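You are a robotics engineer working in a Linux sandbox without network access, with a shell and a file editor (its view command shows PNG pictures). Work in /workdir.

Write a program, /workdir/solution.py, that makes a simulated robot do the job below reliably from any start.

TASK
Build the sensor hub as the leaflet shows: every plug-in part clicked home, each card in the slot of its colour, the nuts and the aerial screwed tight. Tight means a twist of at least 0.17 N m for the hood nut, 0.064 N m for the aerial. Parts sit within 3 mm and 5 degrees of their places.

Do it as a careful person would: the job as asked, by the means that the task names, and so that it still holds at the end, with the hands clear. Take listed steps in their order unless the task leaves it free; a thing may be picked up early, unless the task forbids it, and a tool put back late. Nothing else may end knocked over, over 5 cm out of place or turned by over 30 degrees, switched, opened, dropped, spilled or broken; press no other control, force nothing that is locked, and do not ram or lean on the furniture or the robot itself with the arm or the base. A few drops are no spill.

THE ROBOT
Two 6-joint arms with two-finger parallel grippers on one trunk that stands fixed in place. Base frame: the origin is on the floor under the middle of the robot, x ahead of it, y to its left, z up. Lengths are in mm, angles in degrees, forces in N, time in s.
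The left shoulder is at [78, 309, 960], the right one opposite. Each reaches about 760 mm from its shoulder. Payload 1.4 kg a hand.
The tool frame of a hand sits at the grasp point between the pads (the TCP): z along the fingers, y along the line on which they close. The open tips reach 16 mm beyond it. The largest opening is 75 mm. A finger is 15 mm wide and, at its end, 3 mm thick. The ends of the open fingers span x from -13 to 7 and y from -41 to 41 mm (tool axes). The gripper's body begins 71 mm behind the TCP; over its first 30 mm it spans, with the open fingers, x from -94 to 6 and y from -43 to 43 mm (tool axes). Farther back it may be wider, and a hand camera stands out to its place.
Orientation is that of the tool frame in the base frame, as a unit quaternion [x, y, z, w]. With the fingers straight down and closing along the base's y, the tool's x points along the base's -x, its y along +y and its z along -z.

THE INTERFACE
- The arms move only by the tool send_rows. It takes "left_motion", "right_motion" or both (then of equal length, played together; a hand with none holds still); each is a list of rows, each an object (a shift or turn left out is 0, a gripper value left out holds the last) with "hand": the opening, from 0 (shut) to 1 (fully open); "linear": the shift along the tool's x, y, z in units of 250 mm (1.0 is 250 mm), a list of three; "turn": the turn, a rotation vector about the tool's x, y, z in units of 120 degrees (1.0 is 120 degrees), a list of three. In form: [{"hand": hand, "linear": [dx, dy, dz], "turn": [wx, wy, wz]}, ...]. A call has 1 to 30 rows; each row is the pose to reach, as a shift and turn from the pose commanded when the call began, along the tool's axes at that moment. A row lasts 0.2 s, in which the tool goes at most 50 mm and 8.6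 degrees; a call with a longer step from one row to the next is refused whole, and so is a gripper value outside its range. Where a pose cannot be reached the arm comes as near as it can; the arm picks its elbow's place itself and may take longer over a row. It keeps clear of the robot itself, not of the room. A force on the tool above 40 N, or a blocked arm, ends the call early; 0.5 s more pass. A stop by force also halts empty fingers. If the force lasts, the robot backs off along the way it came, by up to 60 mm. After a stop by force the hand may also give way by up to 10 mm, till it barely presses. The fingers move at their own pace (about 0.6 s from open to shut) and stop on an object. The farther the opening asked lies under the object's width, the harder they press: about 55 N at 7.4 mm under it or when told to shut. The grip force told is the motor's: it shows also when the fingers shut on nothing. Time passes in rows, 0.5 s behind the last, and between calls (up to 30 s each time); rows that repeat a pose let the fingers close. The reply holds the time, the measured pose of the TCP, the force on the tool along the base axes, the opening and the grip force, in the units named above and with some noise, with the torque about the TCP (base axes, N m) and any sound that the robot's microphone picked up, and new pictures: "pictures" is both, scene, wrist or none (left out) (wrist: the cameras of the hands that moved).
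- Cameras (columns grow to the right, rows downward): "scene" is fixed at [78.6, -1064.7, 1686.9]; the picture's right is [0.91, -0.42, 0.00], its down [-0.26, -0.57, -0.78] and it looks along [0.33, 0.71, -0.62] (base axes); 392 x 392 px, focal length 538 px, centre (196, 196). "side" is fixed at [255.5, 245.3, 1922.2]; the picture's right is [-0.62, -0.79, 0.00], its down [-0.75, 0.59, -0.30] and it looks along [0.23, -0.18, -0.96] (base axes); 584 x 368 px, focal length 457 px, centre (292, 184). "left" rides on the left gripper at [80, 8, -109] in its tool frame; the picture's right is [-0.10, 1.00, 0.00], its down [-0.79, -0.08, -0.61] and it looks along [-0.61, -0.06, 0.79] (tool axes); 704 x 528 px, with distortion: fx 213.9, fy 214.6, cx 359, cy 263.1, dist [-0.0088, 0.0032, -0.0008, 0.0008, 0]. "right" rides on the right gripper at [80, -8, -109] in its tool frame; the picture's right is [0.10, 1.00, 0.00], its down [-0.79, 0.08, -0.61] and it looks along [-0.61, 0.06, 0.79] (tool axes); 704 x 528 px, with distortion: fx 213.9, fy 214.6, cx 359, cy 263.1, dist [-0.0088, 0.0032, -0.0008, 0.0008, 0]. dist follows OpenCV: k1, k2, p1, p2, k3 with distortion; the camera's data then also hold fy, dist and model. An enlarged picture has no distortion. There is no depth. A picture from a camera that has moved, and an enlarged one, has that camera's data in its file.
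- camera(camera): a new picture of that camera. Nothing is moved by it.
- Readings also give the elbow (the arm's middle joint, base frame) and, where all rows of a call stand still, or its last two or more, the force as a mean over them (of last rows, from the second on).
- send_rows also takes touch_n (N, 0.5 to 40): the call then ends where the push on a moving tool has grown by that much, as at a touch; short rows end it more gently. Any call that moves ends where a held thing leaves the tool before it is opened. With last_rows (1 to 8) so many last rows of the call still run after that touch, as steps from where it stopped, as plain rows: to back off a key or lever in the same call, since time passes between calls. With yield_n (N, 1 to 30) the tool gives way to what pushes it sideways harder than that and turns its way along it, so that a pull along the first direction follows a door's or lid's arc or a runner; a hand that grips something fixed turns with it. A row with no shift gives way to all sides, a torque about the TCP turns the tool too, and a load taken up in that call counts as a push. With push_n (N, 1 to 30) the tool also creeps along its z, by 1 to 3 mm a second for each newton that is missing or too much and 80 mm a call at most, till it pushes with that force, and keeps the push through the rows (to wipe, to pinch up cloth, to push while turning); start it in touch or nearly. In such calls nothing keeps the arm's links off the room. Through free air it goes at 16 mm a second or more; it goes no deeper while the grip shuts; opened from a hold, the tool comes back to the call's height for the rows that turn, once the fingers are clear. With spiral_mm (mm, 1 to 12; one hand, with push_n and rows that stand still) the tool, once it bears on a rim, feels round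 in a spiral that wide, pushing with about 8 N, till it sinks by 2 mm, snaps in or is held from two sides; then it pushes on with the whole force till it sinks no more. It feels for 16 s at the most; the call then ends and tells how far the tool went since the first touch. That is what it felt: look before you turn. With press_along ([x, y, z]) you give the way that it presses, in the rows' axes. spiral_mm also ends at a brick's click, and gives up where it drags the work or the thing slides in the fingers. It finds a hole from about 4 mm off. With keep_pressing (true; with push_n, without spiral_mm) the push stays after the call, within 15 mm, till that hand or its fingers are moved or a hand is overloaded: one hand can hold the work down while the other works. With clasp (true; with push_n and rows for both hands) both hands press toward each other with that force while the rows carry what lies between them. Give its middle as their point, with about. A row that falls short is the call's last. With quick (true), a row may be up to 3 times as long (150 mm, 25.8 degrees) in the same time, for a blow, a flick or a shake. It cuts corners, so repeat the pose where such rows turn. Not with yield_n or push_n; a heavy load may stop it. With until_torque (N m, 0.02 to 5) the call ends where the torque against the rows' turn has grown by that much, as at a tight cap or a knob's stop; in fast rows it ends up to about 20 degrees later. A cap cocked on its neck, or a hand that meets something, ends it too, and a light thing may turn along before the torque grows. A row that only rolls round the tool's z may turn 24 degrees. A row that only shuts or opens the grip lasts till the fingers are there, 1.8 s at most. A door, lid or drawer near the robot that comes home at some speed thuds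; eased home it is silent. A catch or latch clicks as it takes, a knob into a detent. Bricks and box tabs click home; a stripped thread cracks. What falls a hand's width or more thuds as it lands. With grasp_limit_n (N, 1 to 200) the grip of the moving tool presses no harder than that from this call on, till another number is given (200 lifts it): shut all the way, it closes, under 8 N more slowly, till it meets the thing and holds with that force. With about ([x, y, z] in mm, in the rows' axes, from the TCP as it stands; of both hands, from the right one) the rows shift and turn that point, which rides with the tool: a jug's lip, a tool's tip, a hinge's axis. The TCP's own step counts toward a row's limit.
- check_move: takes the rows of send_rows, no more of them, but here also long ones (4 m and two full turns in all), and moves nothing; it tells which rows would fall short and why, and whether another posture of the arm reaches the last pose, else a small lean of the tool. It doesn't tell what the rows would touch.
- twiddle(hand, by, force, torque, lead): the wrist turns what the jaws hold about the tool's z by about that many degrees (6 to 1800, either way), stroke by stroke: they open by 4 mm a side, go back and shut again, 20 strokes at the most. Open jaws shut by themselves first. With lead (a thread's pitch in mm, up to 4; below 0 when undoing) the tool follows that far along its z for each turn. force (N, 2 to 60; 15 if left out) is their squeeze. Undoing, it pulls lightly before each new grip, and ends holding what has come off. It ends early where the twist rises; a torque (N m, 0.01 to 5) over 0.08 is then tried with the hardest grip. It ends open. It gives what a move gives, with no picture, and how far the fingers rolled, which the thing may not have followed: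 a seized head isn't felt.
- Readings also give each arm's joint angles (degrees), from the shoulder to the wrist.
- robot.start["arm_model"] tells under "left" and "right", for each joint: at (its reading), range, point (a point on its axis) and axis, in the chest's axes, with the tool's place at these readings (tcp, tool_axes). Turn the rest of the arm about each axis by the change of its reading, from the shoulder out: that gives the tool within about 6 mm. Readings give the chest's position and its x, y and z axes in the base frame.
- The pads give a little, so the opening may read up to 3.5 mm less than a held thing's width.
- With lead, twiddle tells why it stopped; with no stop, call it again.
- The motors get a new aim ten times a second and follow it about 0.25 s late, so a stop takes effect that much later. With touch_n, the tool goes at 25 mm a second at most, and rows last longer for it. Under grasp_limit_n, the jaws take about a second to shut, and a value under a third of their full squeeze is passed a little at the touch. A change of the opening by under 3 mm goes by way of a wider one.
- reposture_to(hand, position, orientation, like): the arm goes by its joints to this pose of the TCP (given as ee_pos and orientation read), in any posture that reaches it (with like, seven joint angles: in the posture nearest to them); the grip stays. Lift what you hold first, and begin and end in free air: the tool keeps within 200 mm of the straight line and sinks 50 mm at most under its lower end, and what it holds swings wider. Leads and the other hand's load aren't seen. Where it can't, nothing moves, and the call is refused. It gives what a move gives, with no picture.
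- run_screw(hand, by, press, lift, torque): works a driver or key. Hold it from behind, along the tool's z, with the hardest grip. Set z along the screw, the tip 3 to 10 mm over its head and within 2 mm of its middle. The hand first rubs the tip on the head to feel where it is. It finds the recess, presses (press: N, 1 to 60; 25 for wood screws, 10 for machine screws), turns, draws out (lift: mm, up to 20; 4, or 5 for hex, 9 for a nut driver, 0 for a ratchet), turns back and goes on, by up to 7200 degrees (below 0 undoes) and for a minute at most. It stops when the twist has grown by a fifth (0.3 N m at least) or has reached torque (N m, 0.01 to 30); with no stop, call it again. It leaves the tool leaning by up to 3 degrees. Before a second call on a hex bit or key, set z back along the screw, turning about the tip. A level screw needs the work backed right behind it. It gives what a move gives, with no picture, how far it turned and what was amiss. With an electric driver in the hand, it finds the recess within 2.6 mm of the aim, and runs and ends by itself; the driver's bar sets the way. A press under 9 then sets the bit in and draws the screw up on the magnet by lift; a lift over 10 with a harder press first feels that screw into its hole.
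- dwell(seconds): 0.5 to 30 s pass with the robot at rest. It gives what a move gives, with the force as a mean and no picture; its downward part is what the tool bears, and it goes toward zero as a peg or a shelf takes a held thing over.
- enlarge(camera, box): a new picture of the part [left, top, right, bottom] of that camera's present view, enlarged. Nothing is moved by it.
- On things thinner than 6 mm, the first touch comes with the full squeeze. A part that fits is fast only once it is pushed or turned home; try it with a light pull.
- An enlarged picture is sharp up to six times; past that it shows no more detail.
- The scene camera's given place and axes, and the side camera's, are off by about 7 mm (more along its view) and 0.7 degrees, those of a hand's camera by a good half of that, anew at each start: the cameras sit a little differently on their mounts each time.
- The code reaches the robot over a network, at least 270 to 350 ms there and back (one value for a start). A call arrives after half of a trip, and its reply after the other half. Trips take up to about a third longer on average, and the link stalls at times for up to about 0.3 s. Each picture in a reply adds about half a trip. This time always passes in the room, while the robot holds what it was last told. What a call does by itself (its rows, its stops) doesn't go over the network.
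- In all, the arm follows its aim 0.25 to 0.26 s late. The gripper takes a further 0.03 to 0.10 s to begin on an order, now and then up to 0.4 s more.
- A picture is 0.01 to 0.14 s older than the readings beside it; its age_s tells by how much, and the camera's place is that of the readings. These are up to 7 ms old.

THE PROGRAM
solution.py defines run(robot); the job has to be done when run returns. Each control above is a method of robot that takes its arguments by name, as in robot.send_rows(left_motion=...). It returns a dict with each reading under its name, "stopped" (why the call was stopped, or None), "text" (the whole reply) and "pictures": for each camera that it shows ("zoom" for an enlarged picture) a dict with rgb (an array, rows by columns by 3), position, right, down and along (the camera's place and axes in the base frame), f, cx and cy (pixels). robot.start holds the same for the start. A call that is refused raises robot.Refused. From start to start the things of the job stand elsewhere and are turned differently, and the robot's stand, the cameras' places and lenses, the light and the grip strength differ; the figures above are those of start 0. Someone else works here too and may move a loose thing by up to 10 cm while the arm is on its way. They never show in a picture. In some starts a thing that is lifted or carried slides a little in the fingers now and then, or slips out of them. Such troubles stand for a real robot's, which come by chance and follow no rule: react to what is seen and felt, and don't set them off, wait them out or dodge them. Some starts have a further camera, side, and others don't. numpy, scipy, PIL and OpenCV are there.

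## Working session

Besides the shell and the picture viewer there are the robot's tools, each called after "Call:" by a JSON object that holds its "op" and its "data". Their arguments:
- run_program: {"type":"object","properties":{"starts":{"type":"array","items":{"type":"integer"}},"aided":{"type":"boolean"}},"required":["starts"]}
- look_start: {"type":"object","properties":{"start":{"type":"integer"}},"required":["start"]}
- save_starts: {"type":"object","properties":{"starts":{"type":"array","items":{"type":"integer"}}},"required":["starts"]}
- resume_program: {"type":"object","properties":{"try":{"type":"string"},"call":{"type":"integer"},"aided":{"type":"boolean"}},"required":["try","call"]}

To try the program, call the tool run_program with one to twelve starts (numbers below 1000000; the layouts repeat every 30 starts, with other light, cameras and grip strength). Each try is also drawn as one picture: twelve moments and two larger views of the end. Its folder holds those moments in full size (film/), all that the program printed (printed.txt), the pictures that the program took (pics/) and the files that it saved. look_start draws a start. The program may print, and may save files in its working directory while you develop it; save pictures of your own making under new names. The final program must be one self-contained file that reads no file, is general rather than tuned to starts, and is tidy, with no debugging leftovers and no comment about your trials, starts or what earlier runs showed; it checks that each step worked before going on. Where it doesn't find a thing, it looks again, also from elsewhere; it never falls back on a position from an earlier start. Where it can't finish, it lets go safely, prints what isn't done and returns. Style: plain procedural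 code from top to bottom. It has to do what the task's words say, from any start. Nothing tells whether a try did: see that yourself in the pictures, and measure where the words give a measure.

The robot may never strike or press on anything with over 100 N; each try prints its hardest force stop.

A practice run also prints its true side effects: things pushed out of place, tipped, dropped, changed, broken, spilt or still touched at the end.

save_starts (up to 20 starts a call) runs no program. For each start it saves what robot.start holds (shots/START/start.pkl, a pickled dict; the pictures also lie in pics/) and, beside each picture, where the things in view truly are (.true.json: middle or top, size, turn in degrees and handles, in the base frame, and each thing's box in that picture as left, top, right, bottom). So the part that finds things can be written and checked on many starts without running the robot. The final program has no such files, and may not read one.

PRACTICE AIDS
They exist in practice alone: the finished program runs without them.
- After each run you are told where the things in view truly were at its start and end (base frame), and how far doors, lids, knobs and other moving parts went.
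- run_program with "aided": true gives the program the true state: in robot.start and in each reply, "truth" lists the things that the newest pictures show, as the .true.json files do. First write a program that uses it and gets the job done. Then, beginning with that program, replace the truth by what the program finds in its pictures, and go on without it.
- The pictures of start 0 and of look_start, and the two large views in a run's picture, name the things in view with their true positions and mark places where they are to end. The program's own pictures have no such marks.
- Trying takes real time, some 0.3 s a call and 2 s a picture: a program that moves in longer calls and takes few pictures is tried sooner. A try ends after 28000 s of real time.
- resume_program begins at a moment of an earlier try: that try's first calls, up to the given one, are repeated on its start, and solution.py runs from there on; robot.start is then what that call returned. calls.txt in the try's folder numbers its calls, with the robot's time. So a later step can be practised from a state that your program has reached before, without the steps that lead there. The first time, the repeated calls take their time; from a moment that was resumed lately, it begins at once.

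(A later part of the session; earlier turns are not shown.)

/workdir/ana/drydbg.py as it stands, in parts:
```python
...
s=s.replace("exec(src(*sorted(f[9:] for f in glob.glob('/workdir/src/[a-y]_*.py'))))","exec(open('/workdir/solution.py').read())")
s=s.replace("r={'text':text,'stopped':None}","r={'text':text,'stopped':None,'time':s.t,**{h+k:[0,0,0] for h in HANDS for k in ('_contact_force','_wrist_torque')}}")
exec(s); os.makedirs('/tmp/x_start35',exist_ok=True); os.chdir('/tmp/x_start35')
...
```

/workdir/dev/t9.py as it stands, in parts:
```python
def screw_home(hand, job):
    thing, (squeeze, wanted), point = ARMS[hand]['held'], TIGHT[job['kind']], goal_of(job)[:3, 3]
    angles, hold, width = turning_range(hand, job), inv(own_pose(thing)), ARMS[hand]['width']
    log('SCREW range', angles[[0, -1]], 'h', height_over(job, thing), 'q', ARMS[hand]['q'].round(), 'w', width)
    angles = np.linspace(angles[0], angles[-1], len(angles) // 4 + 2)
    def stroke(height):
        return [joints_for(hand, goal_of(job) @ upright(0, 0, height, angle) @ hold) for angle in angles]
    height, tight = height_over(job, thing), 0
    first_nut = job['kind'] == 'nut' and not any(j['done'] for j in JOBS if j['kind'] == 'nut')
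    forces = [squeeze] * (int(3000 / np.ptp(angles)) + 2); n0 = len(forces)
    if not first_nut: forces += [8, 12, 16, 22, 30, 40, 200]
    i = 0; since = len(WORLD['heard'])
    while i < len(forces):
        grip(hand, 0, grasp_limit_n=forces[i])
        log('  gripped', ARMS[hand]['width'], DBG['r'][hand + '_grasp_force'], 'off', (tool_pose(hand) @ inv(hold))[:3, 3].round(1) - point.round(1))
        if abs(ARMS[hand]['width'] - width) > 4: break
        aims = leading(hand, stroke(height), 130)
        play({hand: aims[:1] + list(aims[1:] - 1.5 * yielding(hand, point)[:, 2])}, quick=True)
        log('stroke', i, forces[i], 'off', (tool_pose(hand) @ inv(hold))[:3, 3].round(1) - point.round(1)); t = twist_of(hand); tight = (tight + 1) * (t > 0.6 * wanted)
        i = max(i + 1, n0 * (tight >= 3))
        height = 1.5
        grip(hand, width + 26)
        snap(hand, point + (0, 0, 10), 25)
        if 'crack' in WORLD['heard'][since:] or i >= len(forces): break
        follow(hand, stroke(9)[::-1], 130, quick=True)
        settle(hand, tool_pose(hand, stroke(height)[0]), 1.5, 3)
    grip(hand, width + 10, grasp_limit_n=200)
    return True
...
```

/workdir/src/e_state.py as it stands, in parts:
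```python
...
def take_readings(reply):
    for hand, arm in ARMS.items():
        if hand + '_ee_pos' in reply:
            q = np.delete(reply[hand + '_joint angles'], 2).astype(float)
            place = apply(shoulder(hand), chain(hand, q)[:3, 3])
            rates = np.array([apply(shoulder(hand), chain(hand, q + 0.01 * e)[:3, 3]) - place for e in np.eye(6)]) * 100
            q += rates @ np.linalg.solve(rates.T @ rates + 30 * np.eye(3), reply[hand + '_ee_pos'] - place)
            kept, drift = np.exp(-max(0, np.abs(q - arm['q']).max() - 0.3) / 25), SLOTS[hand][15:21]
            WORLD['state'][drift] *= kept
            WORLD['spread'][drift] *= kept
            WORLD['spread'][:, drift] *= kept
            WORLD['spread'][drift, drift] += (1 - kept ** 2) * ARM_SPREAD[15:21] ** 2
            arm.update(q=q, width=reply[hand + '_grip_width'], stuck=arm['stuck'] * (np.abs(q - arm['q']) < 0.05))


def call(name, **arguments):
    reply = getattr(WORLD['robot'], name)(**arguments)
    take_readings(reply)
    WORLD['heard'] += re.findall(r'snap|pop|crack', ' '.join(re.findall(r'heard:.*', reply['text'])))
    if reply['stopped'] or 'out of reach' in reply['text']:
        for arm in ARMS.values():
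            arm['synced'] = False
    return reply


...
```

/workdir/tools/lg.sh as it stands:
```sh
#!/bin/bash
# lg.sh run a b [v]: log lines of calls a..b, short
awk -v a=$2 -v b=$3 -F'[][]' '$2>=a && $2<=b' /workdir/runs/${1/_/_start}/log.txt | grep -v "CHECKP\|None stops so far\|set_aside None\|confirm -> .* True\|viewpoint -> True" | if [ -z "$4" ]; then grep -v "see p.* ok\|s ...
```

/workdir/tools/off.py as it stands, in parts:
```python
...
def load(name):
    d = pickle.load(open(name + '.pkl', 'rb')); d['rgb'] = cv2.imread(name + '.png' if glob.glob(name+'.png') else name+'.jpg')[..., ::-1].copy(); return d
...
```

```bash
cd /workdir; cat src/k_handle.py src/l_drag.py src/n_main.py
```

```text
# ---------------------------------------------------------------- picking up and putting down

def holding(hand):
    """Whether the fingers still have their thing between them. If not, it counts as lost."""
    arm = ARMS[hand]
    if arm['held'] is not None and arm['width'] < min(3, arm['gripped'] / 2):
        lose(arm['held'])
    return arm['held'] is not None


def see_held(picture, thing, least=0.5):
    """Corrects the pose of a held thing by a picture. A good view also finds it after it has slid in the fingers."""
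    if register(picture, thing, least, 20):
        return True
    big, before = thing['kind'] in BIG, WORLD['spread'].copy()
    if big or picture['hand'] == thing['hand']:
        slid = np.kron(np.eye(2), inv(own_pose(thing))[:3, :3]) * ((3, 0.5, 3, 0.5, 4, 0.5) if big else (4, 0.5, 4, 1, 8, 1))
        WORLD['spread'][np.ix_(thing['slots'], thing['slots'])] += slid @ slid.T
        if register(picture, thing, least + 0.17, 40):
            return True
    WORLD['spread'] = before
    return False


def close_on(hand, thing, hold):
    """Shuts the fingers on a thing. Tells whether they stopped at its width."""
    grip(hand, 0)
    width = ARMS[hand]['width']
    if not (width > 5 if hold['use'] == 'rough' else abs(width + 1 - hold['width']) < 3.5):
        return False
    off = twist(inv(tool_pose(hand)) @ pose_of(thing) @ hold['pose']) * (1, 0, 1, 0, 1, 0)
    set_pose(thing, tool_pose(hand) @ from_twist(off) @ inv(hold['pose']), np.zeros(6), hand)
    slack = np.kron(np.eye(2), hold['pose'][:3, :3]) * (1, 0.4, 1, 0.7, 1.5, 0.7) * (2 if thing['kind'] in CARDS else 1)
    lever = np.eye(6)
    lever[:3, 3:] = np.cross(apply(hold['pose'], vec(0, 0, 12)), np.radians(np.eye(3))).T
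    WORLD['spread'][np.ix_(thing['slots'], thing['slots'])] = lever @ slack @ slack.T @ lever.T
    ARMS[hand].update(held=thing, gripped=width, hold=hold)
    return True


def let_go(hand):
    """Opens the fingers as far as there is room, and lifts them off the thing."""
    arm, thing = ARMS[hand], ARMS[hand]['held']
    width, cloud = max(arm['gripped'], arm['hold']['width']), obstacles()
    spare = next((spare for spare in (14, 10, 7) if clearance(gripper(min(75, width + spare)), tool_pose(hand), cloud) > 0.5), 4)
    set_pose(thing, pose_of(thing), (2, 2, 2, 2, 2, 3))
    arm['held'] = None
    play({hand: [resting(hand)] * 3}, width + spare)
    slide(hand, raised(tool_pose(hand), 45))


def pick(hand, thing, hold):
    """Takes a thing with a grasp, unless it turns out to lie differently. Tells whether it is in the hand."""
    def tool(height):
        return raised(pose_of(thing) @ hold['pose'], height)
    planned, edgewise, hemmed = tool(0), hold['use'] == 'give', hemmed_in(thing)
    travel(hand, tool(55), hold['opening'])
    if not confirm(hand, thing):
        discover(hand)
        return False
    if norm(twist(inv(planned) @ tool(0)) * (1, 1, 1, 2, 2, 2)) > 30:
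        return False
    settle(hand, tool(20), 3, 2)
    if not (observe(hand, thing) or confirm(hand, thing)) or (edgewise and hemmed_in(thing) and not hemmed):
        return False
    thing['failed'].append((hand, hold['pose']))
    settle(hand, tool(4 * edgewise), 1.5, 3)
    if edgewise:
        bear(hand, tool(-1), tool(0)[:3, 3], 0.5)
    sideways, height, _ = miss_of(hand, tool(0), tool(0)[:3, 3])
    if max(sideways, height) < 5.5 and not close_on(hand, thing, hold):
        grip(hand, hold['opening'])
        loosen(thing, looseness(thing['kind']))
    slide(hand, raised(tool_pose(hand), 40))
    if holding(hand):
        thing['failed'].pop()
    return ARMS[hand]['held'] is not None


def put_down(hand, spot):
    """Sets the held thing down on the bench in a pose, and looks where it stands then."""
    thing, rough = ARMS[hand]['held'], ARMS[hand]['hold']['use'] == 'rough'

    def tool(height):
        return raised(spot @ inv(own_pose(thing)), height)
    travel(hand, tool(30))
    if holding(hand):
        if not rough:
            see_held(snap(hand, corners_of(thing), 15), thing)
        settle(hand, tool(8), 3, 1)
        bear(hand, tool(-2), spot[:3, 3], 0.5)
    if holding(hand):
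        let_go(hand)
        thing['failed'] = []
        set_pose(thing, upright(*place_of(thing)[:2], 0, yaw_of(pose_of(thing) @ inv(spot))) @ shift(*-apply(spot, MIDDLES[thing['kind']])[:2], 0)
                 @ spot, looseness(thing['kind']))
        if rough or not confirm(hand, thing):
            thing['found'] = False
            discover(hand)


def meeting_place(giver, takers):
    """Where in the air the other hand can best take the held card, and with which of the grasps (with their costs)."""
    taker, held, side = OTHER[giver], inv(own_pose(ARMS[giver]['held'])), SIDE[giver]
    turns = np.array([pointing(side * yaw, tilt) @ turn(0, 0, roll) for yaw in (-30, 0, 30, 60, 90)
                      for tilt in range(0, 91, 15) for roll in range(-120, 121, 20)])
    tools = np.concatenate([shift(x, side * y, 940) @ turns for x in (340, 400, 460) for y in (0, 80)])
    options, cloud = [], obstacles()
    for cost, hold in takers:
        giving = tools @ inv(hold['pose']) @ held
        apart = side * ((giving - tools) @ vec(-40, 0, -166, 1))[:, 1]
        costs = (cost + meeting_cost(held, hold) + reach_cost(giver, giving) + reach_cost(taker, tools) + reach_cost(taker, tools @ shift(0, 0, -50))
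                 + np.maximum(0, 200 - apart) / 60 + (tools[:, 2, 2] + giving[:, 2, 2] + 2) ** 2)
        options += [(costs[i], giving[i], tools[i], hold) for i in np.argsort(costs)[:12] if costs[i] < np.inf]
    for _, giving, taking, hold in sorted(options, key=first):
        if (min(clearance(gripper(75), pose, cloud) for pose in (giving, taking)) >= 20
                and clearance(WRIST, taking, arm_points(giver, joints_for(giver, giving))) > 10):
            return giving, hold
    return None, None


def hand_over(giver, job):
    """Passes a card that is held by its edges to the other hand, which takes its grip block."""
    taker, card, holds = OTHER[giver], ARMS[giver]['held'], fitting_grasps(job['kind'])
    see_held(snap(giver, corners_of(card), 15), card)
    costs = fitting_costs(job, holds)[HANDS.index(taker)]
    giving, hold = meeting_place(giver, [(costs[i], holds[i]) for i in np.argsort(costs)[:8] if costs[i] < np.inf])
    if giving is None:
        return False

    def tool(back):
        return pose_of(card) @ hold['pose'] @ shift(0, 0, -back)
    travel(giver, giving)
    if holding(giver):
        see_held(snap(giver, corners_of(card), 15), card)
        travel(taker, tool(60), hold['width'] + 16, alone=False)
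    for back in (22, 0):
        if not holding(giver):
            return False
        see_held(snap(taker, corners_of(card), 25), card, 0.42)
        settle(taker, tool(back), 3 if back else 1.2, 3)
    if not close_on(taker, card, hold):
        grip(taker, hold['width'] + 16)
        slide(taker, tool_pose(taker) @ shift(0, 0, -60))
        return False
    ARMS[giver]['held'] = None
    grip(giver, 75)
    slide(giver, tool_pose(giver) @ shift(0, 0, -70))
    return holding(taker)


def set_aside(hand):
    """Puts whatever the hand holds down on a free spot."""
    if holding(hand):
        thing, cloud = ARMS[hand]['held'], obstacles()
        spots, numbers, costs = spots_for(thing, resting_poses(thing['kind'])[:3 if thing['kind'] in CARDS else 5])
        tools = spots @ inv(own_pose(thing))
        costs += reach_cost(hand, tools) + 10 * (tools[:, 2, 2] + 1) + 5 * ((numbers == 0) == (thing['kind'] in CARDS))
        for i in np.argsort(costs)[:100]:
            if costs[i] < np.inf and crowding(ARMS[hand]['width'] + 12, raised(tools[i], 2), cloud) < np.inf:
                return put_down(hand, spots[i])
        if len(spots):
            put_down(hand, spots[np.argmin(costs)])


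def lying_in(outlines, thing):
    """The loose things, besides one, that lie in or beside an area."""
    near = distance_from(footprints(outlines)) < MARGIN
    return [other for other in known(thing, the('chassis')) if not other['home'] and (near & footprints([corners_of(other)])).any()]


def shift_to(spot, hand, thing, hold):
    """Moves a thing to a spot on the bench. A large one first gets room made for it."""
    if thing['kind'] in BIG:
        clear_area([apply(spot, CORNERS[thing['kind']])], thing)
    if thing['found'] and not lying_in([apply(spot, CORNERS[thing['kind']])], thing) and pick(hand, thing, hold):
        put_down(hand, spot)


def clear_area(outlines, owner):
    """Moves the parts out of an area that a thing needs, to where they can be taken for their jobs later."""
    kept = WORLD['kept']
    WORLD['kept'] = kept + [points + MARGIN * unit(points - points.mean(0)) for points in outlines]
    for _ in range(24):
        for thing in sorted(lying_in(outlines, owner), key=lambda thing: (len(thing['failed']), thing['kind'] not in BIG)):
            jobs = [job for job in JOBS if job['kind'] == thing['kind']]
            cost, hand, hold, spot = plan(thing, min(jobs, key=lambda job: abs(place_of(thing)[1] / 5 + job['pose'][0, 3])), must_move=True)
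            if np.isfinite(cost):
                shift_to(spot, hand, thing, hold)
                break
        else:
            break
    WORLD['kept'] = kept


def fetch(job):
    """Gets a part for a job into a hand, held so that it can go into its place. Gives that hand, or None."""
    for _ in range(10):
        if not search(job['kind']):
            return None
        plans = []
        for thing in sorted((thing for thing in known() if thing['kind'] == job['kind'] and not thing['home']),
                            key=lambda thing: len(thing['failed'])):
            plans.append((*plan(thing, job), thing))
        cost, hand, hold, spot, thing = min(plans, key=first)
        if np.isinf(cost):
            lose(thing)
        elif spot is not None:
            shift_to(spot, hand, thing, hold)
        elif pick(hand, thing, hold):
            if hold['use'] == 'fit':
                return hand
            if hand_over(hand, job):
                return OTHER[hand]
            set_aside(hand)
    return None


# ---------------------------------------------------------------- drawing the chassis into reach

SOLE = np.array([(x, y, 0.0) for x in (-150, 150) for y in (-80, 80)])
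LIFT = 62
LEAD = vec(40, 40, 0, 0, 0, 15)


def hub_cost(x, y, yaw):
    """How badly the hands reach the screws, and the sockets from the front, with the chassis at a place."""
    hub = upright(x, y, TABLE, yaw)
    screws = apply(hub, np.array([on_chassis(job)[:3, 3] for job in JOBS if job['kind'] in SCREWED]))
    reach = np.min([np.linalg.norm((screws - shoulder(hand)[:3, 3])[:, :2], axis=1) for hand in HANDS], 0)
    return ((np.maximum(0, reach - 435) / 22) ** 2).sum() + (wrap(yaw + 90) / 20) ** 2 + (y / 150) ** 2 + (max(0, 410 - x) / 30) ** 2


def way_between(*stops):
    """Poses of the chassis, a short step apart, through stops (x, y, yaw)."""
    places = [place for a, b in zip(stops, stops[1:]) for place in np.linspace(a, b, int(norm((b - a) * (1, 1, 2.5)) / 15) + 2)[1:]]
    return [upright(x, y, TABLE, yaw) for x, y, yaw in places]


def swept(way):
    return [apply(pose, SOLE) for pose in way]


def chassis_way():
    """The best way for the chassis to a place where all work on it is in reach, with few parts to clear from it."""
    pose = pose_of(the('chassis'))
    start = vec(*pose[:2, 3], yaw_of(pose))
    fixed = ~WORLD['bench'] & ~footprints([apply(pose, SOLE)])
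    outlines = [(8 if thing['kind'] in RAISED else 4 if thing['kind'] == 'hood' else 0.3,
                 np.nonzero(distance_from(footprints([corners_of(thing)])) < MARGIN + 2)) for thing in known(the('chassis'))]

    def trouble(way):
        area = footprints(swept(way))
        return (area & fixed).sum() / 12 + sum(price for price, cells in outlines if area[cells].any())
    goals = sorted((hub_cost(*goal), goal) for goal in itertools.product(range(380, 541, 8), range(-200, 201, 20), range(-130, -49, 10)))
    goals = sorted((cost + trouble([upright(x, y, TABLE, yaw)]), cost, (x, y, yaw)) for cost, (x, y, yaw) in goals[:1500])
    best = hub_cost(*start) - 1.5, []
    for least, cost, (x, y, yaw) in goals[:60]:
        for angle in [angle for angle in wrap(yaw - start[2]) + vec(-360, 0, 360) if abs(angle) < 230 and least < best[0]]:
            goal = vec(x, y, start[2] + angle)
            for early in ((1, 1, 1), (1, 0, 0), (0, 1, 0), (1, 1, 0), (1, 0, 1), (0, 0, 1)):
                way = way_between(start, np.where(early, goal, start), goal)
                best = min(best, (cost + trouble(way) + len(way) / 25, way), key=first)
    return best[1]


def post_holds(way):
    """For each hand a grasp on one of the chassis's posts, and how many steps of the way both can follow."""
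    cloud, way = obstacles(the('chassis')), np.array([pose_of(the('chassis'))] + way)
    way = way[np.maximum.accumulate([abs(yaw_of(inv(way[0]) @ pose)) for pose in way]) < 55]
    holds = {post: [(pinch(*post, PLATE + 35, heading, tilt), tilt) for heading in range(0, 360, 15) for tilt in range(0, 49, 8)] for post in POSTS}
    costs = {(hand, post): np.array([np.maximum.accumulate(np.maximum(reach_cost(hand, way @ hold), reach_cost(hand, raised(way @ hold, LIFT))))
                                     + (tilt / 30) ** 2 for hold, tilt in holds[post]]) for hand in HANDS for post in POSTS}
    for steps in sorted({len(way) - 1, *range(2, len(way) - 1, 2)} - {0}, reverse=True):
        stops, options = way[[0, steps // 2, steps]], []
        for hand, post in zip(HANDS, sorted(POSTS, key=lambda post: -apply(stops[1], vec(*post, 0))[1])):
            ranked = [(costs[hand, post][i, steps], holds[post][i][0]) for i in np.argsort(costs[hand, post][:, steps])]
            options.append([(cost, hold) for cost, hold in ranked[:40] if cost < np.inf
                            and min(clearance(gripper(40), pose @ hold, cloud, 4) for pose in stops) > 3])
        for (_, left), (_, right) in sorted(itertools.product(*options), key=lambda pair: pair[0][0] + pair[1][0])[:300]:
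            if all(arm_gap('left', joints_for('left', raised(pose @ left, a)), joints_for('right', raised(pose @ right, b))) > 40
                   for a, b in ((0, 0), (0, LIFT), (LIFT, LIFT)) for pose in stops):
                return {'left': left, 'right': right}, steps
    return None, 0


def drag(way):
    """Takes the chassis by its posts and slides it along as much of the way as one grasp allows."""
    chassis = the('chassis')
    holds, steps = post_holds(way)
    if steps < 1:
        return
    for hand in HANDS:
        park(hand)
    for hand in HANDS:
        planned, blocking = pose_of(chassis), len(lying_in(swept(way[:steps]), chassis))
        travel(hand, raised(planned @ holds[hand], LIFT), 40, alone=False)
        discover(hand)
        if not (observe(hand, chassis) or confirm(hand, chassis)):
            return
        if norm(twist(inv(planned) @ pose_of(chassis))) > 20 or len(lying_in(swept(way[:steps]), chassis)) > blocking:
            return
    for hand in HANDS:
        settle(hand, pose_of(chassis) @ holds[hand], 2.5, 3)
    call('send_rows', left_motion=[{'hand': 0}], right_motion=[{'hand': 0}])
    holds = {hand: inv(pose_of(chassis)) @ tool_pose(hand) for hand in HANDS}

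    def dragged():
        ends = [(tool_pose(hand)[:2, 3] @ (1, 1j), holds[hand][:2, 3] @ (1, 1j)) for hand in HANDS]
        spin = (ends[0][0] - ends[1][0]) / (ends[0][1] - ends[1][1])
        middle = (ends[0][0] + ends[1][0] - spin / abs(spin) * (ends[0][1] + ends[1][1])) / 2
        return upright(middle.real, middle.imag, TABLE, np.degrees(np.angle(spin)))
    if all(ARMS[hand]['width'] > 5 for hand in HANDS):
        lead, parts = np.eye(4), np.array_split(np.array(way[:steps]), 1 + steps // 5)
        for part in parts + [parts[-1][-1:]] * 3:
            if not play({hand: paced(hand, [aim_of(hand)] + [limited(joints_for(hand, pose @ lead @ holds[hand])) for pose in part], 10) for hand in HANDS}):
                break
            if norm(twist(inv(dragged()) @ way[steps - 1]) * (1, 1, 1, 2, 2, 2)) < 6:
                break
            lead = from_twist(np.clip(twist(lead) + 0.8 * twist(inv(dragged()) @ part[-1]), -LEAD, LEAD))
        play({hand: paced(hand, [aim_of(hand), ARMS[hand]['q']], 10) for hand in HANDS})
        set_pose(chassis, dragged(), (8, 8, 0.3, 0.1, 0.1, 4))
    call('send_rows', left_motion=[{'hand': 0.55}], right_motion=[{'hand': 0.55}])
    play({hand: leading(hand, line(hand, raised(tool_pose(hand), LIFT)), 25) for hand in HANDS})
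    for hand in HANDS:
        observe(hand, chassis)


def place_chassis():
    for _ in range(9):
        way = chassis_way() if search('chassis') else []
        if not way:
            break
        WORLD['goal'] = way[-1]
        clear_area(swept(way), the('chassis'))
        drag(way)
    WORLD.pop('goal', None)


def attempt(step, *arguments):
    """Runs a step. If the robot refuses a call in it, the hands put down what they hold."""
    for action in (lambda: step(*arguments), clear_hands):
        try:
            return action()
        except WORLD['robot'].Refused as refusal:
            print('Refused:', refusal)
            for arm in ARMS.values():
                arm['synced'] = False


def clear_hands():
    for hand in HANDS:
        set_aside(hand)
    for hand in HANDS:
        park(hand)


def run(robot):
    begin(robot)
    attempt(prepare)
    if the('chassis')['found']:
        attempt(place_chassis)
        for job in JOBS:
            if job['base'] == 'chassis' or the(job['base'])['home']:
                attempt(do_job, job)
    attempt(clear_hands)
    undone = [job['kind'] for job in JOBS if not job['done']]
    print('Not done: ' + ', '.join(undone) if undone else 'The hub is built.')
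```

```bash
cd /workdir; export OMP_NUM_THREADS=1 OPENBLAS_NUM_THREADS=1; W=170 tools/lg.sh 025_212 150 300 | head -70
```

```text
[151] t272 drag [578.8 88.2 735.9] y-90.5 l0.2 to [420 -20 740] y-90.0 l0.0
[157] see p157 r board NO sh 0.61 chi -1 srch 11 d [-1.5 1.6 -4.4 0.1 -0.5 -0.1] sd [4.1 1.6 1.3 0.3 0.2 0.3] 0.2s
[159] t293 settle -> [1.9 1.4 0.3] F[1 1 1]
[160] t296 settle -> [1.6 1.6 0.3] F[1 1 1]
[173] t317 drag -> [413.9 -14.2 739.8] y-91.6 l0.1
[173] t317 do_job ===== board [0 0]
[173] t317 pick left board fit w22 open38 tilt43 at [651.8 426.1 751.4] y-85.3 l0.8 q[-14 64 62 13 81 -8]
[177] t334 settle -> [0.2 0 0.3] F[1 0 2]
[179] t336 settle -> [1.1 0.2 0.2] F[-2 -2 1]
[181] t339 pick -> True width 21.5
[181] t339 line_up left board goal [414 -14.1 767.1] y-91.5 l0.1
[186] t353 settle -> [1.9 -0.9 0.3] F[-0 1 -1]
[189] t357 settle -> [0.4 -0.5 0.5] F[0 -1 -1]
[189] t357 line_up -> ['left', 'right'] [-0 0.5 15.5 -0.4 0.3 0.1] q[46 38 104 7 117 35]
[196] t366 settle -> [1.4 4 0.6] F[-0 -1 -2]
[197] t369 bear -> [0.4 -0.2 0.3] F[-1 -1 6]
[197] t369 lower_in -> [-0.4 -0 -0.2 -0.1 0.2 -0.1]
[199] t369 has_entered -> board True [-0.3 0.8 0.5 -0.3 0 0 ]
[201] t375 do_job -> board DONE=True cpu 79
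[201] t375 do_job ===== hood [0 24]
[201] t375 pick right hood fit w56 open72 tilt61 at [727.5 -294.9 739.9] y-45.2 l0.1 q[-8 69 48 11 46 -32]
[205] t388 settle -> [2 -4.1 0.6] F[-3 1 1]
[207] t390 settle -> [1.4 -0.8 0.2] F[4 -1 0]
[209] t393 pick -> True width 55.6
[209] t393 line_up right hood goal [437.8 -14.1 758.2] y-91.3 l0.1
[215] t410 settle -> [2.8 -0.8 1.9] F[-0 0 -2]
[216] see p216 r chassis NO sh 0.48 chi -1 srch 12 d [-0.3 0.9 -0.5 0.7 -0 -0.3] sd [0.7 0.9 0.7 0.3 0.3 0.4] 0.2s
[219] t416 settle -> [4.2 -0.4 0.7] F[-0 -0 -2]
[219] t416 line_up -> ['right', 'left'] [2.9 -2.7 21.6 -0.4 -0.6 -0.2] q[52 22 122 -17 135 36]
[220] see p220 r chassis NO sh 0.10 chi -1 srch 11 d [0.1 0.1 2.2 0.5 -0.1 0.1] sd [1.2 0.9 0.7 0.9 0.5 0.6] 0.2s
[226] t426 settle -> [1.6 3.8 0.2] F[0 1 -4]
[227] t429 bear -> [5.7 11.2 1.9] F[-3 -3 5]
[227] t429 lower_in -> [-1.5 5.5 11.2 1.8 0.1 -0.4]
[228] see p228 r board NO sh 0.31 chi -1 srch 11 d [-1.2 -0.5 -2.3 -0.4 0.3 -1.2] sd [0.3 0.7 0.5 0.3 0.2 0.2] 0.4s
[228] see p228 r chassis NO sh 0.07 chi -1 srch 12 d [1.8 1 2.2 -0.3 -2.1 0.9] sd [98.4 92.6 27.8 27.2 13.5 24.2] 0.1s
[229] see p229 l hood NO sh 0.87 chi 42 srch 12 d [2.4 2.2 2.3 -0 -0.1 -0.6] sd [1.4 1.4 1.5 0.2 0.2 0.2] 0.3s
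[229] t429 has_entered -> hood False [-0.3 6.6 14.9 2.1 0.1 -0.9]
[231] see p231 r chassis NO sh 0.16 chi -1 srch 11 d [-0.9 -0.1 2.8 0.7 -0.2 -0.1] sd [0.9 0.9 0.6 0.4 0.3 0.4] 0.2s
[231] see p231 r hood NO sh 0.81 chi 59 srch 13 d [-0.2 -0.9 -3.4 0.2 -0 0.6] sd [0.4 0.6 0.3 0.2 0.1 0.2] 0.2s
[237] t443 settle -> [1.2 3.6 0.4] F[-0 -0 -4]
[238] t446 bear -> [0.7 -1.7 0.3] F[-1 0 2]
[238] t446 lower_in -> [0.6 -0.3 -1.7 -0.1 0 -0.2]
[239] see p239 r chassis NO sh 0.66 chi 205 srch 10 d [-0.4 2 -5.3 -0.8 0.1 0.9] sd [7.4 8 2 4.9 0.3 3.2] 0.3s
[240] t446 has_entered -> hood True [-0.1 -0.4 -0.2 -0.2 0.3 -0.1]
[242] t452 do_job -> hood DONE=True cpu 96
[242] t452 do_job ===== flex [-96 -48]
[242] t452 pick left flex fit w12 open28 tilt0 at [476 301.8 740 ] y-89.9 l0.0 q[5 49 87 47 88 -86]
[246] t465 settle -> [1.6 -0.5 0.1] F[2 -1 1]
[248] t467 settle -> [1.3 0.6 0.3] F[1 -0 1]
[250] t470 pick -> True width 13.0
[250] t470 line_up left flex goal [369.9 83.7 767.3] y-91.6 l0.2
[252] see p252 l chassis NO sh 0.91 chi 75 srch 12 d [3.1 -0.3 -1.3 -1.8 -1.2 -0 ] sd [0.5 0.8 3 1 0.6 0.3] 0.2s
[253] t476 settle -> [0.3 -1.2 0.1] F[-0 -0 1]
[253] t476 line_up -> ['left'] [0.3 -0.1 12 -0 -0.1 -0 ] q[39 41 92 50 87 -54]
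[254] t476 tuck_in [-1 -1] from [-1.2 0.4 12.1 0.2 1 0.3]
[256] t482 settle -> [1.1 2.9 0.7] F[0 -0 -0]
[257] t484 bear -> [0.3 0.1 0.2] F[-0 -1 5]
[258] t490 tuck_in -> [-2.2 -3.1 0.9 -0.6 0.4 0.4] F[-1 0 4]
[259] t490 has_entered -> flex True [-2.6 -1.7 1.2 0 1.6 0.7]
[262] > send_rows None heard: snap
[262] t498 push_home -> True [-2.5 0.9 2.8 0.6 1.2 0.5]
[264] t501 do_job -> flex DONE=True cpu 103
[264] t501 do_job ===== flex [-64 -48]
[264] t501 pick right flex fit w12 open28 tilt0 at [376 -229.4 740 ] y90.1 l0.0 q[5 26 127 21 91 96]
[268] t514 settle -> [1.9 -0.7 0.2] F[0 -0 2]
[271] t518 settle -> [0.7 0.8 0.6] F[1 -0 -0]
[273] t521 pick -> True width 10.8
[273] t521 line_up right flex goal [368 51.9 767.2] y-91.6 l0.3
[277] t532 settle -> [1 -0.3 0.2] F[-1 -1 0]
[277] t532 line_up -> ['right'] [0.4 -0.9 12.9 -0.2 -0.1 -0 ] q[54 57 58 59 90 -33]
```

```bash
cd /workdir; export OMP_NUM_THREADS=1 OPENBLAS_NUM_THREADS=1; W=170 tools/lg.sh 025_195 128 202 | head -50
```

```text
[128] t233 drag -> [414.2 5.8 739.8] y-91.9 l0.0
[128] t233 do_job ===== board [0 0]
[128] t233 pick left blue give w56 open72 tilt1 at [376 357.9 739.7] y-172.9 l80.2 q[-11 37 112 33 91 -1]
[132] t253 settle -> [0.8 -1 0.4] F[1 0 1]
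[134] t255 settle -> [1.6 -0.8 0.4] F[-0 1 4]
[135] t257 bear -> [1.6 3.8 0.4] F[-1 2 6]
[137] t260 pick -> True width 55.1
[137] t260 put_down left [314 172 740.7] y120.0 l81.0
[140] t267 settle -> [1.6 -1 0.4] F[1 -0 -1]
[141] t269 bear -> [5.3 0.6 1 ] F[-1 -0 7]
[144] t272 pick left board fit w39 open55 tilt41 at [635.1 565.4 751.4] y51.7 l3.6 q[-23 71 47 26 107 26]
[147] t280 settle -> [1.6 -2.8 0.8] F[-3 -1 1]
[151] t285 settle -> [0.8 -0.5 0.3] F[-4 -1 -0]
[153] t289 pick -> True width 39.8
[153] t289 put_down left [490 284 741.6] y-45.0 l0.0
[156] t297 settle -> [2 -1.3 0.6] F[0 -0 -1]
[157] t299 bear -> [1.2 0.6 0.3] F[-1 -0 0]
[160] t302 pick left board fit w39 open55 tilt10 at [488.9 285 739.9] y-44.8 l0.1 q[2 50 84 40 83 -40]
[163] t310 settle -> [0.6 1.5 0.2] F[-1 0 1]
[166] t314 settle -> [0.6 1.3 1 ] F[-1 -0 0]
[168] t318 pick -> True width 39.6
[168] t318 line_up left board goal [414.1 5.6 767.1] y-91.8 l0.0
[171] see p171 l chassis NO sh 0.00 chi -1 srch 17 d [-0 -0 0 -0 0 -0] sd [100 100 100 100 100 100] 0.1s
[174] t332 settle -> [2.6 -0.8 1.6] F[-1 -0 -2]
[177] t337 settle -> [1.1 -0.1 0.2] F[0 -0 -1]
[177] t337 line_up -> ['left', 'right'] [1 -0.3 15.9 -0.2 -0 0 ] q[39 52 68 54 81 -51]
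[178] see p178 l chassis NO sh 0.04 chi -1 srch 10 d [0.1 0.4 -0 -0 0 0.2] sd [82.2 90.2 99.1 6.4 58.3 41.4] 0.4s
[184] t347 settle -> [3.4 4.4 0.6] F[2 -0 -3]
[185] t350 bear -> [4 6.6 1.4] F[2 -3 3]
[185] t350 lower_in -> [2.1 3.4 6.6 1.2 -0.7 -0.1]
[186] see p186 l chassis NO sh 0.74 chi 51 srch 10 d [1.2 1.2 1.3 -1 -1.6 0.4] sd [2.7 2.5 8.1 4.5 1.6 0.6] 0.2s
[187] t350 has_entered -> board False [2.3 3.6 6.4 1.1 -0.6 -0.1]
[189] see p189 l chassis NO sh 0.47 chi -1 srch 10 d [-1.2 2 -0.3 -0.1 0.1 0.7] sd [3.5 6.6 19.4 5 8.5 2.8] 0.2s
[195] t364 settle -> [2.3 5.7 1 ] F[3 -2 -2]
[196] t366 bear -> [1.1 -0.4 0.1] F[-2 3 2]
[196] t366 lower_in -> [-0.8 -0.8 -0.4 0.1 0 0 ]
[198] t366 has_entered -> board True [-1.2 0.3 0 0.1 0.1 0.2]
[200] t372 do_job -> board DONE=True cpu 76
[200] t372 do_job ===== blue [-95 20]
[200] t372 pick left blue give w56 open72 tilt9 at [309.5 172.6 739.4] y119.4 l80.0 q[25 23 134 16 84 -33]
```

```bash
cd /workdir; export OMP_NUM_THREADS=1 OPENBLAS_NUM_THREADS=1; W=170 tools/lg.sh 025_195 338 396 | head -50;  W=170 tools/lg.sh 025_212 284 366 | head -64
```

```text
[338] t653 do_job -> red DONE=True cpu 114
[338] t653 do_job ===== fuse [82 -3]
[338] t653 pick right fuse fit w10 open26 tilt0 at [454.1 -214.4 740 ] y90.4 l0.0 q[6 40 104 33 87 96]
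[342] t665 settle -> [3.2 -1.3 0.3] F[0 0 0]
[345] t669 settle -> [1.2 -0.3 1.3] F[-1 0 -1]
[347] t672 pick -> True width 9.0
[347] t672 line_up right fuse goal [408.4 -73.9 767.6] y-91.7 l0.2
[351] t684 settle -> [1 -0.6 0.1] F[1 0 1]
[351] t684 line_up -> ['right'] [-0.4 -0.9 14.4 0 0.1 -0 ] q[38 44 85 47 87 -50]
[352] t684 tuck_in [-1 -1] from [-2.2 -2.1 15.2 0 0.5 0.1]
[353] t687 settle -> [1.1 2.5 0.7] F[2 1 0]
[354] t690 bear -> [0.4 -0.1 0.3] F[0 -1 4]
[355] t696 tuck_in -> [-1.3 -1.4 -0.6 -0.4 0.6 -0.2] F[1 1 4]
[356] t696 has_entered -> fuse True [-1 -0.4 0.2 -0.2 0.1 -0.3]
[363] t713 push_home -> False [0.5 -0.8 -1.5 0.2 0.1 -0.1]
[366] see p366 r board NO sh 0.78 chi 335 srch 13 d [1.2 -0.6 5.9 -0 -2.4 -0 ] sd [0.6 0.3 0.8 0.2 0.2 0.2] 0.5s
[367] see p367 l board NO sh 0.75 chi 52 srch 30 d [2.7 -0.6 3.3 0.1 -2.3 -0.2] sd [2 0.6 1.6 0.2 0.2 0.2] 0.5s
[367] see p367 l board NO sh 0.75 chi 151 srch 200 d [3.9 0.4 4.7 0.7 -2.5 -0.2] sd [2 0.6 1.6 0.2 0.2 0.2] 1.0s
[367] see p367 l chassis NO sh 0.58 chi 80 srch 200 d [-2.3 -0.5 0.5 -2.2 0.5 -0.1] sd [2.7 0.7 1.6 0.2 0.5 0.2] 0.4s
[367] t720 set_aside fuse
[367] t720 put_down right [458 -212 740] y90.0 l0.0
[371] see p371 r fuse NO sh 0.49 chi -1 srch 28 d [-3.4 -0.4 -2.2 -0.3 -4.9 2.7] sd [4.9 0.7 4.8 3.2 4.3 3.2] 0.1s
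[372] t742 settle -> [8.7 5.2 2.5] F[-2 0 2]
[373] t745 bear -> [8 10.5 2.4] F[-0 2 8]
[376] t748 lose fuse [460 -205 749]
[376] t748 confirm -> fuse False
[377] t748 pick left fuse fit w26 open42 tilt20 at [283.1 360.7 740 ] y159.2 l0.0 q[-13 12 148 10 107 57]
[378] > send_rows stopped in row 9 (right hand): the held thing left the tool
[384] t763 settle -> [1 0 0.2] F[-0 -1 1]
[386] t765 settle -> [0.5 0 0.2] F[0 -1 2]
[388] t768 pick -> True width 24.7
[388] t768 line_up left fuse goal [408.3 -74.1 767.8] y-91.8 l0.3
[390] see p390 l board NO sh 0.01 chi -1 srch 191 d [15.5 53.6 0.5 0 0.1 -6.7] sd [23.6 78.4 49.9 41.6 27.9 24.2] 1.0s
[390] see p390 l board NO sh 0.01 chi -1 srch 191 d [25.7 63.6 -0.2 -0.1 -0.1 4.5] sd [5.2 6.1 4.9 7.4 7.4 5.5] 1.1s
[392] see p392 l board NO sh 0.00 chi -1 srch 20 d [-0 0 0 -0 0 -0] sd [100 100 100 100 100 100] 0.5s
[393] see p393 r board NO sh 0.01 chi -1 srch 29 d [-0.3 -1.4 0.5 -0 0.1 0.2] sd [41.7 10.2 18.9 8.3 55.6 26.9] 0.8s
[393] see p393 r board NO sh 0.02 chi -1 srch 156 d [-29.2 -48.5 -0.1 0 -0.1 3.5] sd [35.8 9.1 14.4 3 3.1 1.8] 1.0s
[393] t782 line_up -> [] [3.6 -1.1 40.5 0.3 4.6 -179.7] q[47 55 57 56 103 46]
[393] t782 set_aside fuse
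[393] t782 put_down left [410 204 740] y0.0 l0.0
[284] t549 do_job -> flex DONE=True cpu 109
[284] t549 do_job ===== flex [-32 -48]
[284] t549 pick right flex fit w12 open28 tilt0 at [414.5 -277.6 740 ] y-134.4 l0.1 q[9 38 106 30 91 -36]
[287] t557 settle -> [0.7 -0.6 0.4] F[1 -0 0]
[289] t559 settle -> [0.7 -1.7 0.3] F[1 0 1]
[291] t562 pick -> True width 13.1
[291] t562 line_up right flex goal [366.5 20.2 767.8] y-91.7 l0.3
[294] t570 settle -> [1.3 -0.7 0.3] F[-1 -3 0]
[294] t570 line_up -> ['right'] [1.2 0.4 12.5 -0.2 -0.1 -0.1] q[52 52 69 54 91 -34]
[295] t570 tuck_in [1 -1] from [1 0.3 12.9 0 -0.9 -0 ]
[296] t574 settle -> [1 2.2 0.4] F[1 2 0]
[297] t576 bear -> [0.9 1.5 0.3] F[1 1 3]
[298] t582 tuck_in -> [0.1 -1.9 1.5 -0.4 0.1 -0.2] F[0 2 6]
[299] t582 has_entered -> flex True [-0.5 -1.4 2 0.2 -0.3 -0 ]
[302] t594 push_home -> False [-0.6 -0.8 2.7 0.1 -0.1 0.1]
[306] see p306 l chassis NO sh 0.78 chi 56 srch 16 d [-3 -1.7 1.9 -1 0.2 0 ] sd [3.3 0.9 1.8 0.4 0.2 0.2] 0.3s
[306] t602 tuck_in [-1 -1] from [0.1 -1.3 9.3 0.8 -1 -0.6]
[309] t610 settle -> [0.7 3.4 0.8] F[-1 -0 0]
[310] t612 bear -> [0.5 -0.4 0.3] F[-0 -0 3]
[311] t618 tuck_in -> [-2.7 -2.4 -0.5 -0.5 0.4 -0.4] F[-1 -0 5]
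[313] t618 has_entered -> flex True [-1.6 -1.2 1.3 -0.1 0.3 -0.4]
[316] t632 push_home -> False [-0.2 -0.1 2 -0.1 -0.1 -0.2]
[319] see p319 l chassis NO sh 0.87 chi 51 srch 13 d [-1.8 -1.2 1.4 -0.7 0.1 0 ] sd [3.4 0.9 1.8 0.5 0.2 0.2] 0.2s
[319] see p319 l flex NO sh 0.42 chi -1 srch 15 d [0 1.2 -1.1 0.6 0.1 1.2] sd [19.7 6.6 8.5 4.6 7 4.2] 0.2s
[319] t633 tuck_in [1 -1] from [3.1 -2.5 11.3 -0.8 -0.6 -0.1]
[320] t638 settle -> [0.7 2.3 0.4] F[0 1 -0]
[321] t641 bear -> [1.8 -0.2 0.1] F[-1 -0 4]
[322] t647 tuck_in -> [0.7 -2.2 1 -0.3 -0 -0.2] F[-2 -1 5]
[324] t647 has_entered -> flex True [-0.7 -1 1.4 0.4 -0 -0.3]
[327] t661 push_home -> False [0.2 -0 2.1 0.3 -0 -0 ]
[330] see p330 l chassis NO sh 0.84 chi 57 srch 12 d [-2.9 -1.9 1.1 -1.1 0.2 0 ] sd [3.4 0.9 1.8 0.4 0.2 0.2] 0.3s
[330] see p330 l flex NO sh 0.41 chi -1 srch 14 d [-0.3 -1 -1.9 -2 -0.5 -0.9] sd [25.7 11 12.8 4.2 9.4 10 ] 0.3s
[330] t662 tuck_in [-1 -1] from [-0.1 0.9 12.1 0.6 -0.1 0.1]
[333] t670 settle -> [0.5 0.6 1.4] F[-0 1 0]
[334] t673 bear -> [1.5 1 0.3] F[-0 -1 3]
[335] t679 tuck_in -> [-2.7 -1.6 1.1 -0.2 0.4 -0.3] F[-1 0 5]
[337] t679 has_entered -> flex True [-1.4 -0.9 1.3 0.2 0.1 -0.3]
[340] t693 push_home -> False [-1.7 -1 2.3 0.4 0.1 -0 ]
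[343] t695 tuck_in [1 -1] from [-1.4 -0 11.4 0.3 -0.4 0.1]
[346] t702 settle -> [0.3 2.5 1.2] F[0 1 -1]
[347] t705 bear -> [0.5 0.2 0.5] F[-0 0 2]
[348] t711 tuck_in -> [0.5 -1.8 0.7 0.1 -0.2 -0.1] F[0 1 5]
[350] t711 has_entered -> flex True [-0.5 -1.1 1.2 0.4 -0.3 0.1]
[353] t725 push_home -> False [-0.1 0.3 1.8 0.3 -0.1 0.1]
[355] see p355 r hood NO sh 0.81 chi 57 srch 15 d [-2.4 2.1 -0.7 -0.4 0.5 -0.4] sd [1.4 0.6 1.2 0.4 0.9 0.6] 0.2s
[356] t726 tuck_in [-1 -1] from [-1 -0.4 12.4 0.3 -0.9 0.4]
[359] t734 settle -> [0.7 1.5 0.8] F[-1 -1 0]
[360] t737 bear -> [0.3 1.1 0 ] F[2 2 2]
[361] t743 tuck_in -> [-2.7 -1.7 0.5 -0.2 0.8 -0.2] F[-0 0 5]
[363] t743 has_entered -> flex True [-1.4 -0.6 0.9 0.3 0.3 -0.4]
[366] > send_rows None heard: snap
[366] t753 push_home -> True [-0.4 2.8 3.9 1 -0.2 0.6]
```

```bash
cd /workdir; export OMP_NUM_THREADS=1 OPENBLAS_NUM_THREADS=1; W=170 tools/lg.sh 025_195 352 367 v | head -40; python3 tools/hv.py 025_195 fuse 352 367 45 6; python3 - <<'E'
import pickle
c=pickle.load(open('/workdir/runs/025_start195/calls.pkl','rb'))
print(type(c),len(c)); 
x=c[357]; print(type(x), x.keys() if hasattr(x,'keys') else [type(y) for y in x])
E
```

```text
[352] see p352 r board ok sh 0.79 chi 23 srch 14 d [1.8 1.7 -0.6 -0.3 -0 -0.3] sd [0.6 0.3 0.9 0.2 0.2 0.2] 0.6s
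[352] see p352 r chassis ok sh 0.86 chi 10 srch 12 d [0.7 0 -0.2 0.1 0 -0.1] sd [0.6 0.3 0.9 0.1 0.2 0.1] 0.1s
[352] see p352 r fuse ok sh 1.00 chi 1 srch 25 d [-1.5 -0.2 -1.8 -0.2 1.7 -0.7] sd [3.7 0.8 6 3.2 3.7 3.3] 0.1s
[352] t684 tuck_in [-1 -1] from [-2.2 -2.1 15.2 0 0.5 0.1]
[353] t687 settle -> [1.1 2.5 0.7] F[2 1 0]
[354] t690 bear -> [0.4 -0.1 0.3] F[0 -1 4]
[355] t696 tuck_in -> [-1.3 -1.4 -0.6 -0.4 0.6 -0.2] F[1 1 4]
[356] see p356 r board ok sh 0.79 chi 5 srch 17 d [-1.2 -0.9 -1.3 -0.4 0.1 -0.1] sd [0.6 0.3 0.8 0.2 0.2 0.2] 0.4s
[356] see p356 r chassis ok sh 0.78 chi 15 srch 13 d [0 0.2 -0.9 -0 0.3 0 ] sd [0.5 0.3 0.8 0.2 0.2 0.2] 0.2s
[356] see p356 r fuse ok sh 0.97 chi 2 srch 25 d [-0.5 0.5 -1.3 1.2 -2.5 -1.1] sd [62.8 15.4 63.8 9.9 39.8 9.4] 0.1s
[356] t696 has_entered -> fuse True [-1 -0.4 0.2 -0.2 0.1 -0.3]
[363] t713 push_home -> False [0.5 -0.8 -1.5 0.2 0.1 -0.1]
[366] see p366 r board NO sh 0.78 chi 335 srch 13 d [1.2 -0.6 5.9 -0 -2.4 -0 ] sd [0.6 0.3 0.8 0.2 0.2 0.2] 0.5s
[366] see p366 r chassis ok sh 0.59 chi 15 srch 12 d [1.1 -0.2 1.2 -0 -0.6 0 ] sd [0.6 0.3 0.9 0.2 0.2 0.2] 0.2s
[366] see p366 r fuse ok sh 1.00 chi 7 srch 34 d [-1.3 -0.9 0.6 -0.5 -11.3 1.2] sd [5.3 0.7 4.9 3.3 3.9 3.2] 0.2s
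[367] see p367 l board NO sh 0.75 chi 52 srch 30 d [2.7 -0.6 3.3 0.1 -2.3 -0.2] sd [2 0.6 1.6 0.2 0.2 0.2] 0.5s
[367] see p367 l chassis ok sh 0.72 chi 21 srch 30 d [0.1 -1.1 -2.3 -1.4 0.6 -0.1] sd [3.3 2.1 10.5 0.6 4.6 1 ] 0.3s
[367] see p367 l board NO sh 0.75 chi 151 srch 200 d [3.9 0.4 4.7 0.7 -2.5 -0.2] sd [2 0.6 1.6 0.2 0.2 0.2] 1.0s
[367] see p367 l chassis NO sh 0.58 chi 80 srch 200 d [-2.3 -0.5 0.5 -2.2 0.5 -0.1] sd [2.7 0.7 1.6 0.2 0.5 0.2] 0.4s
[367] see p367 l fuse ok sh 0.72 chi 13 srch 23 d [4.4 0.4 3.5 -1.2 -0.4 -0.3] sd [18.6 5.7 16.3 5.5 7.7 5.6] 0.4s
[367] t720 set_aside fuse
[367] t720 put_down right [458 -212 740] y90.0 l0.0
<class 'list'> 569
<class 'tuple'> [<class 'str'>, <class 'dict'>, <class 'dict'>, <class 'dict'>]
```

View /workdir/v/a.png

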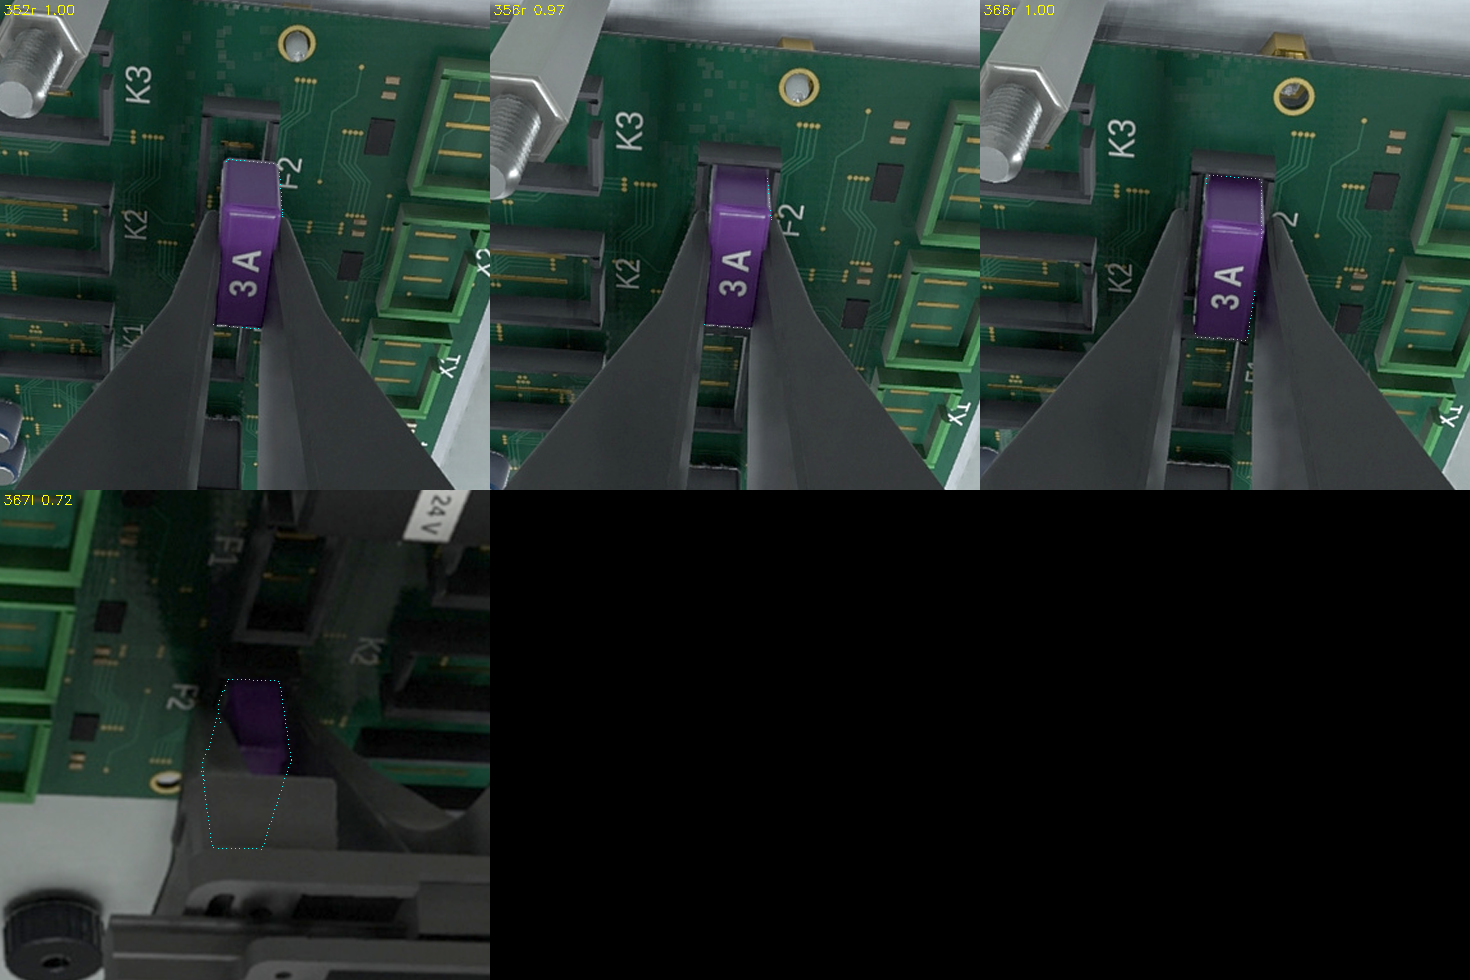

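```bash
cd /workdir; export OMP_NUM_THREADS=1 OPENBLAS_NUM_THREADS=1; cat > tools/raw.py <<'E'
# raw.py run a b: readings of the calls a..b
import pickle,sys,re,numpy as np
c=pickle.load(open('/workdir/runs/%s/calls.pkl'%sys.argv[1].replace('_','_start'),'rb'))
for n in range(int(sys.argv[2]),int(sys.argv[3])+1):
    name,arg,rep,ex=c[n-1]
    if name=='enlarge': continue
    h='left' if 'left_motion' in arg or arg.get('hand')=='left' else 'right'
    rows=len(arg.get(h+'_motion',[]))
    print(n,name[:4],h[0],rows,'t%.1f'%rep['time'],np.round(rep[h+'_ee_pos'],1),'F',np.round(rep[h+'_contact_force']),'w',rep[h+'_grip_width'],'g',rep[h+'_grasp_force'],rep['stopped'] or '',' '.join(re.findall(r'heard:.*',rep['text'])))
E
python3 tools/raw.py 025_195 353 368; echo; python3 tools/raw.py 025_212 296 304;  python3 tools/raw.py 025_212 361 367; python3 tools/hv.py 025_212 flex 299 363 35 12
```

```text
Traceback (most recent call last):
  File "/workdir/tools/raw.py", line 9, in <module>
    print(n,name[:4],h[0],rows,'t%.1f'%rep['time'],np.round(rep[h+'_ee_pos'],1),'F',np.round(rep[h+'_contact_force']),'w',rep[h+'_grip_width'],'g',rep[h+'_grasp_force'],rep['stopped'] or '',' '.join(re.findall(r'heard:.*',rep['text'])))
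                                                                                                                                                                                                                              ~~~^^^^^^^^
KeyError: 'text'
Traceback (most recent call last):
  File "/workdir/tools/raw.py", line 9, in <module>
    print(n,name[:4],h[0],rows,'t%.1f'%rep['time'],np.round(rep[h+'_ee_pos'],1),'F',np.round(rep[h+'_contact_force']),'w',rep[h+'_grip_width'],'g',rep[h+'_grasp_force'],rep['stopped'] or '',' '.join(re.findall(r'heard:.*',rep['text'])))
                                                                                                                                                                                                                              ~~~^^^^^^^^
KeyError: 'text'
Traceback (most recent call last):
  File "/workdir/tools/raw.py", line 9, in <module>
    print(n,name[:4],h[0],rows,'t%.1f'%rep['time'],np.round(rep[h+'_ee_pos'],1),'F',np.round(rep[h+'_contact_force']),'w',rep[h+'_grip_width'],'g',rep[h+'_grasp_force'],rep['stopped'] or '',' '.join(re.findall(r'heard:.*',rep['text'])))
                                                                                                                                                                                                                              ~~~^^^^^^^^
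KeyError: 'text'
```

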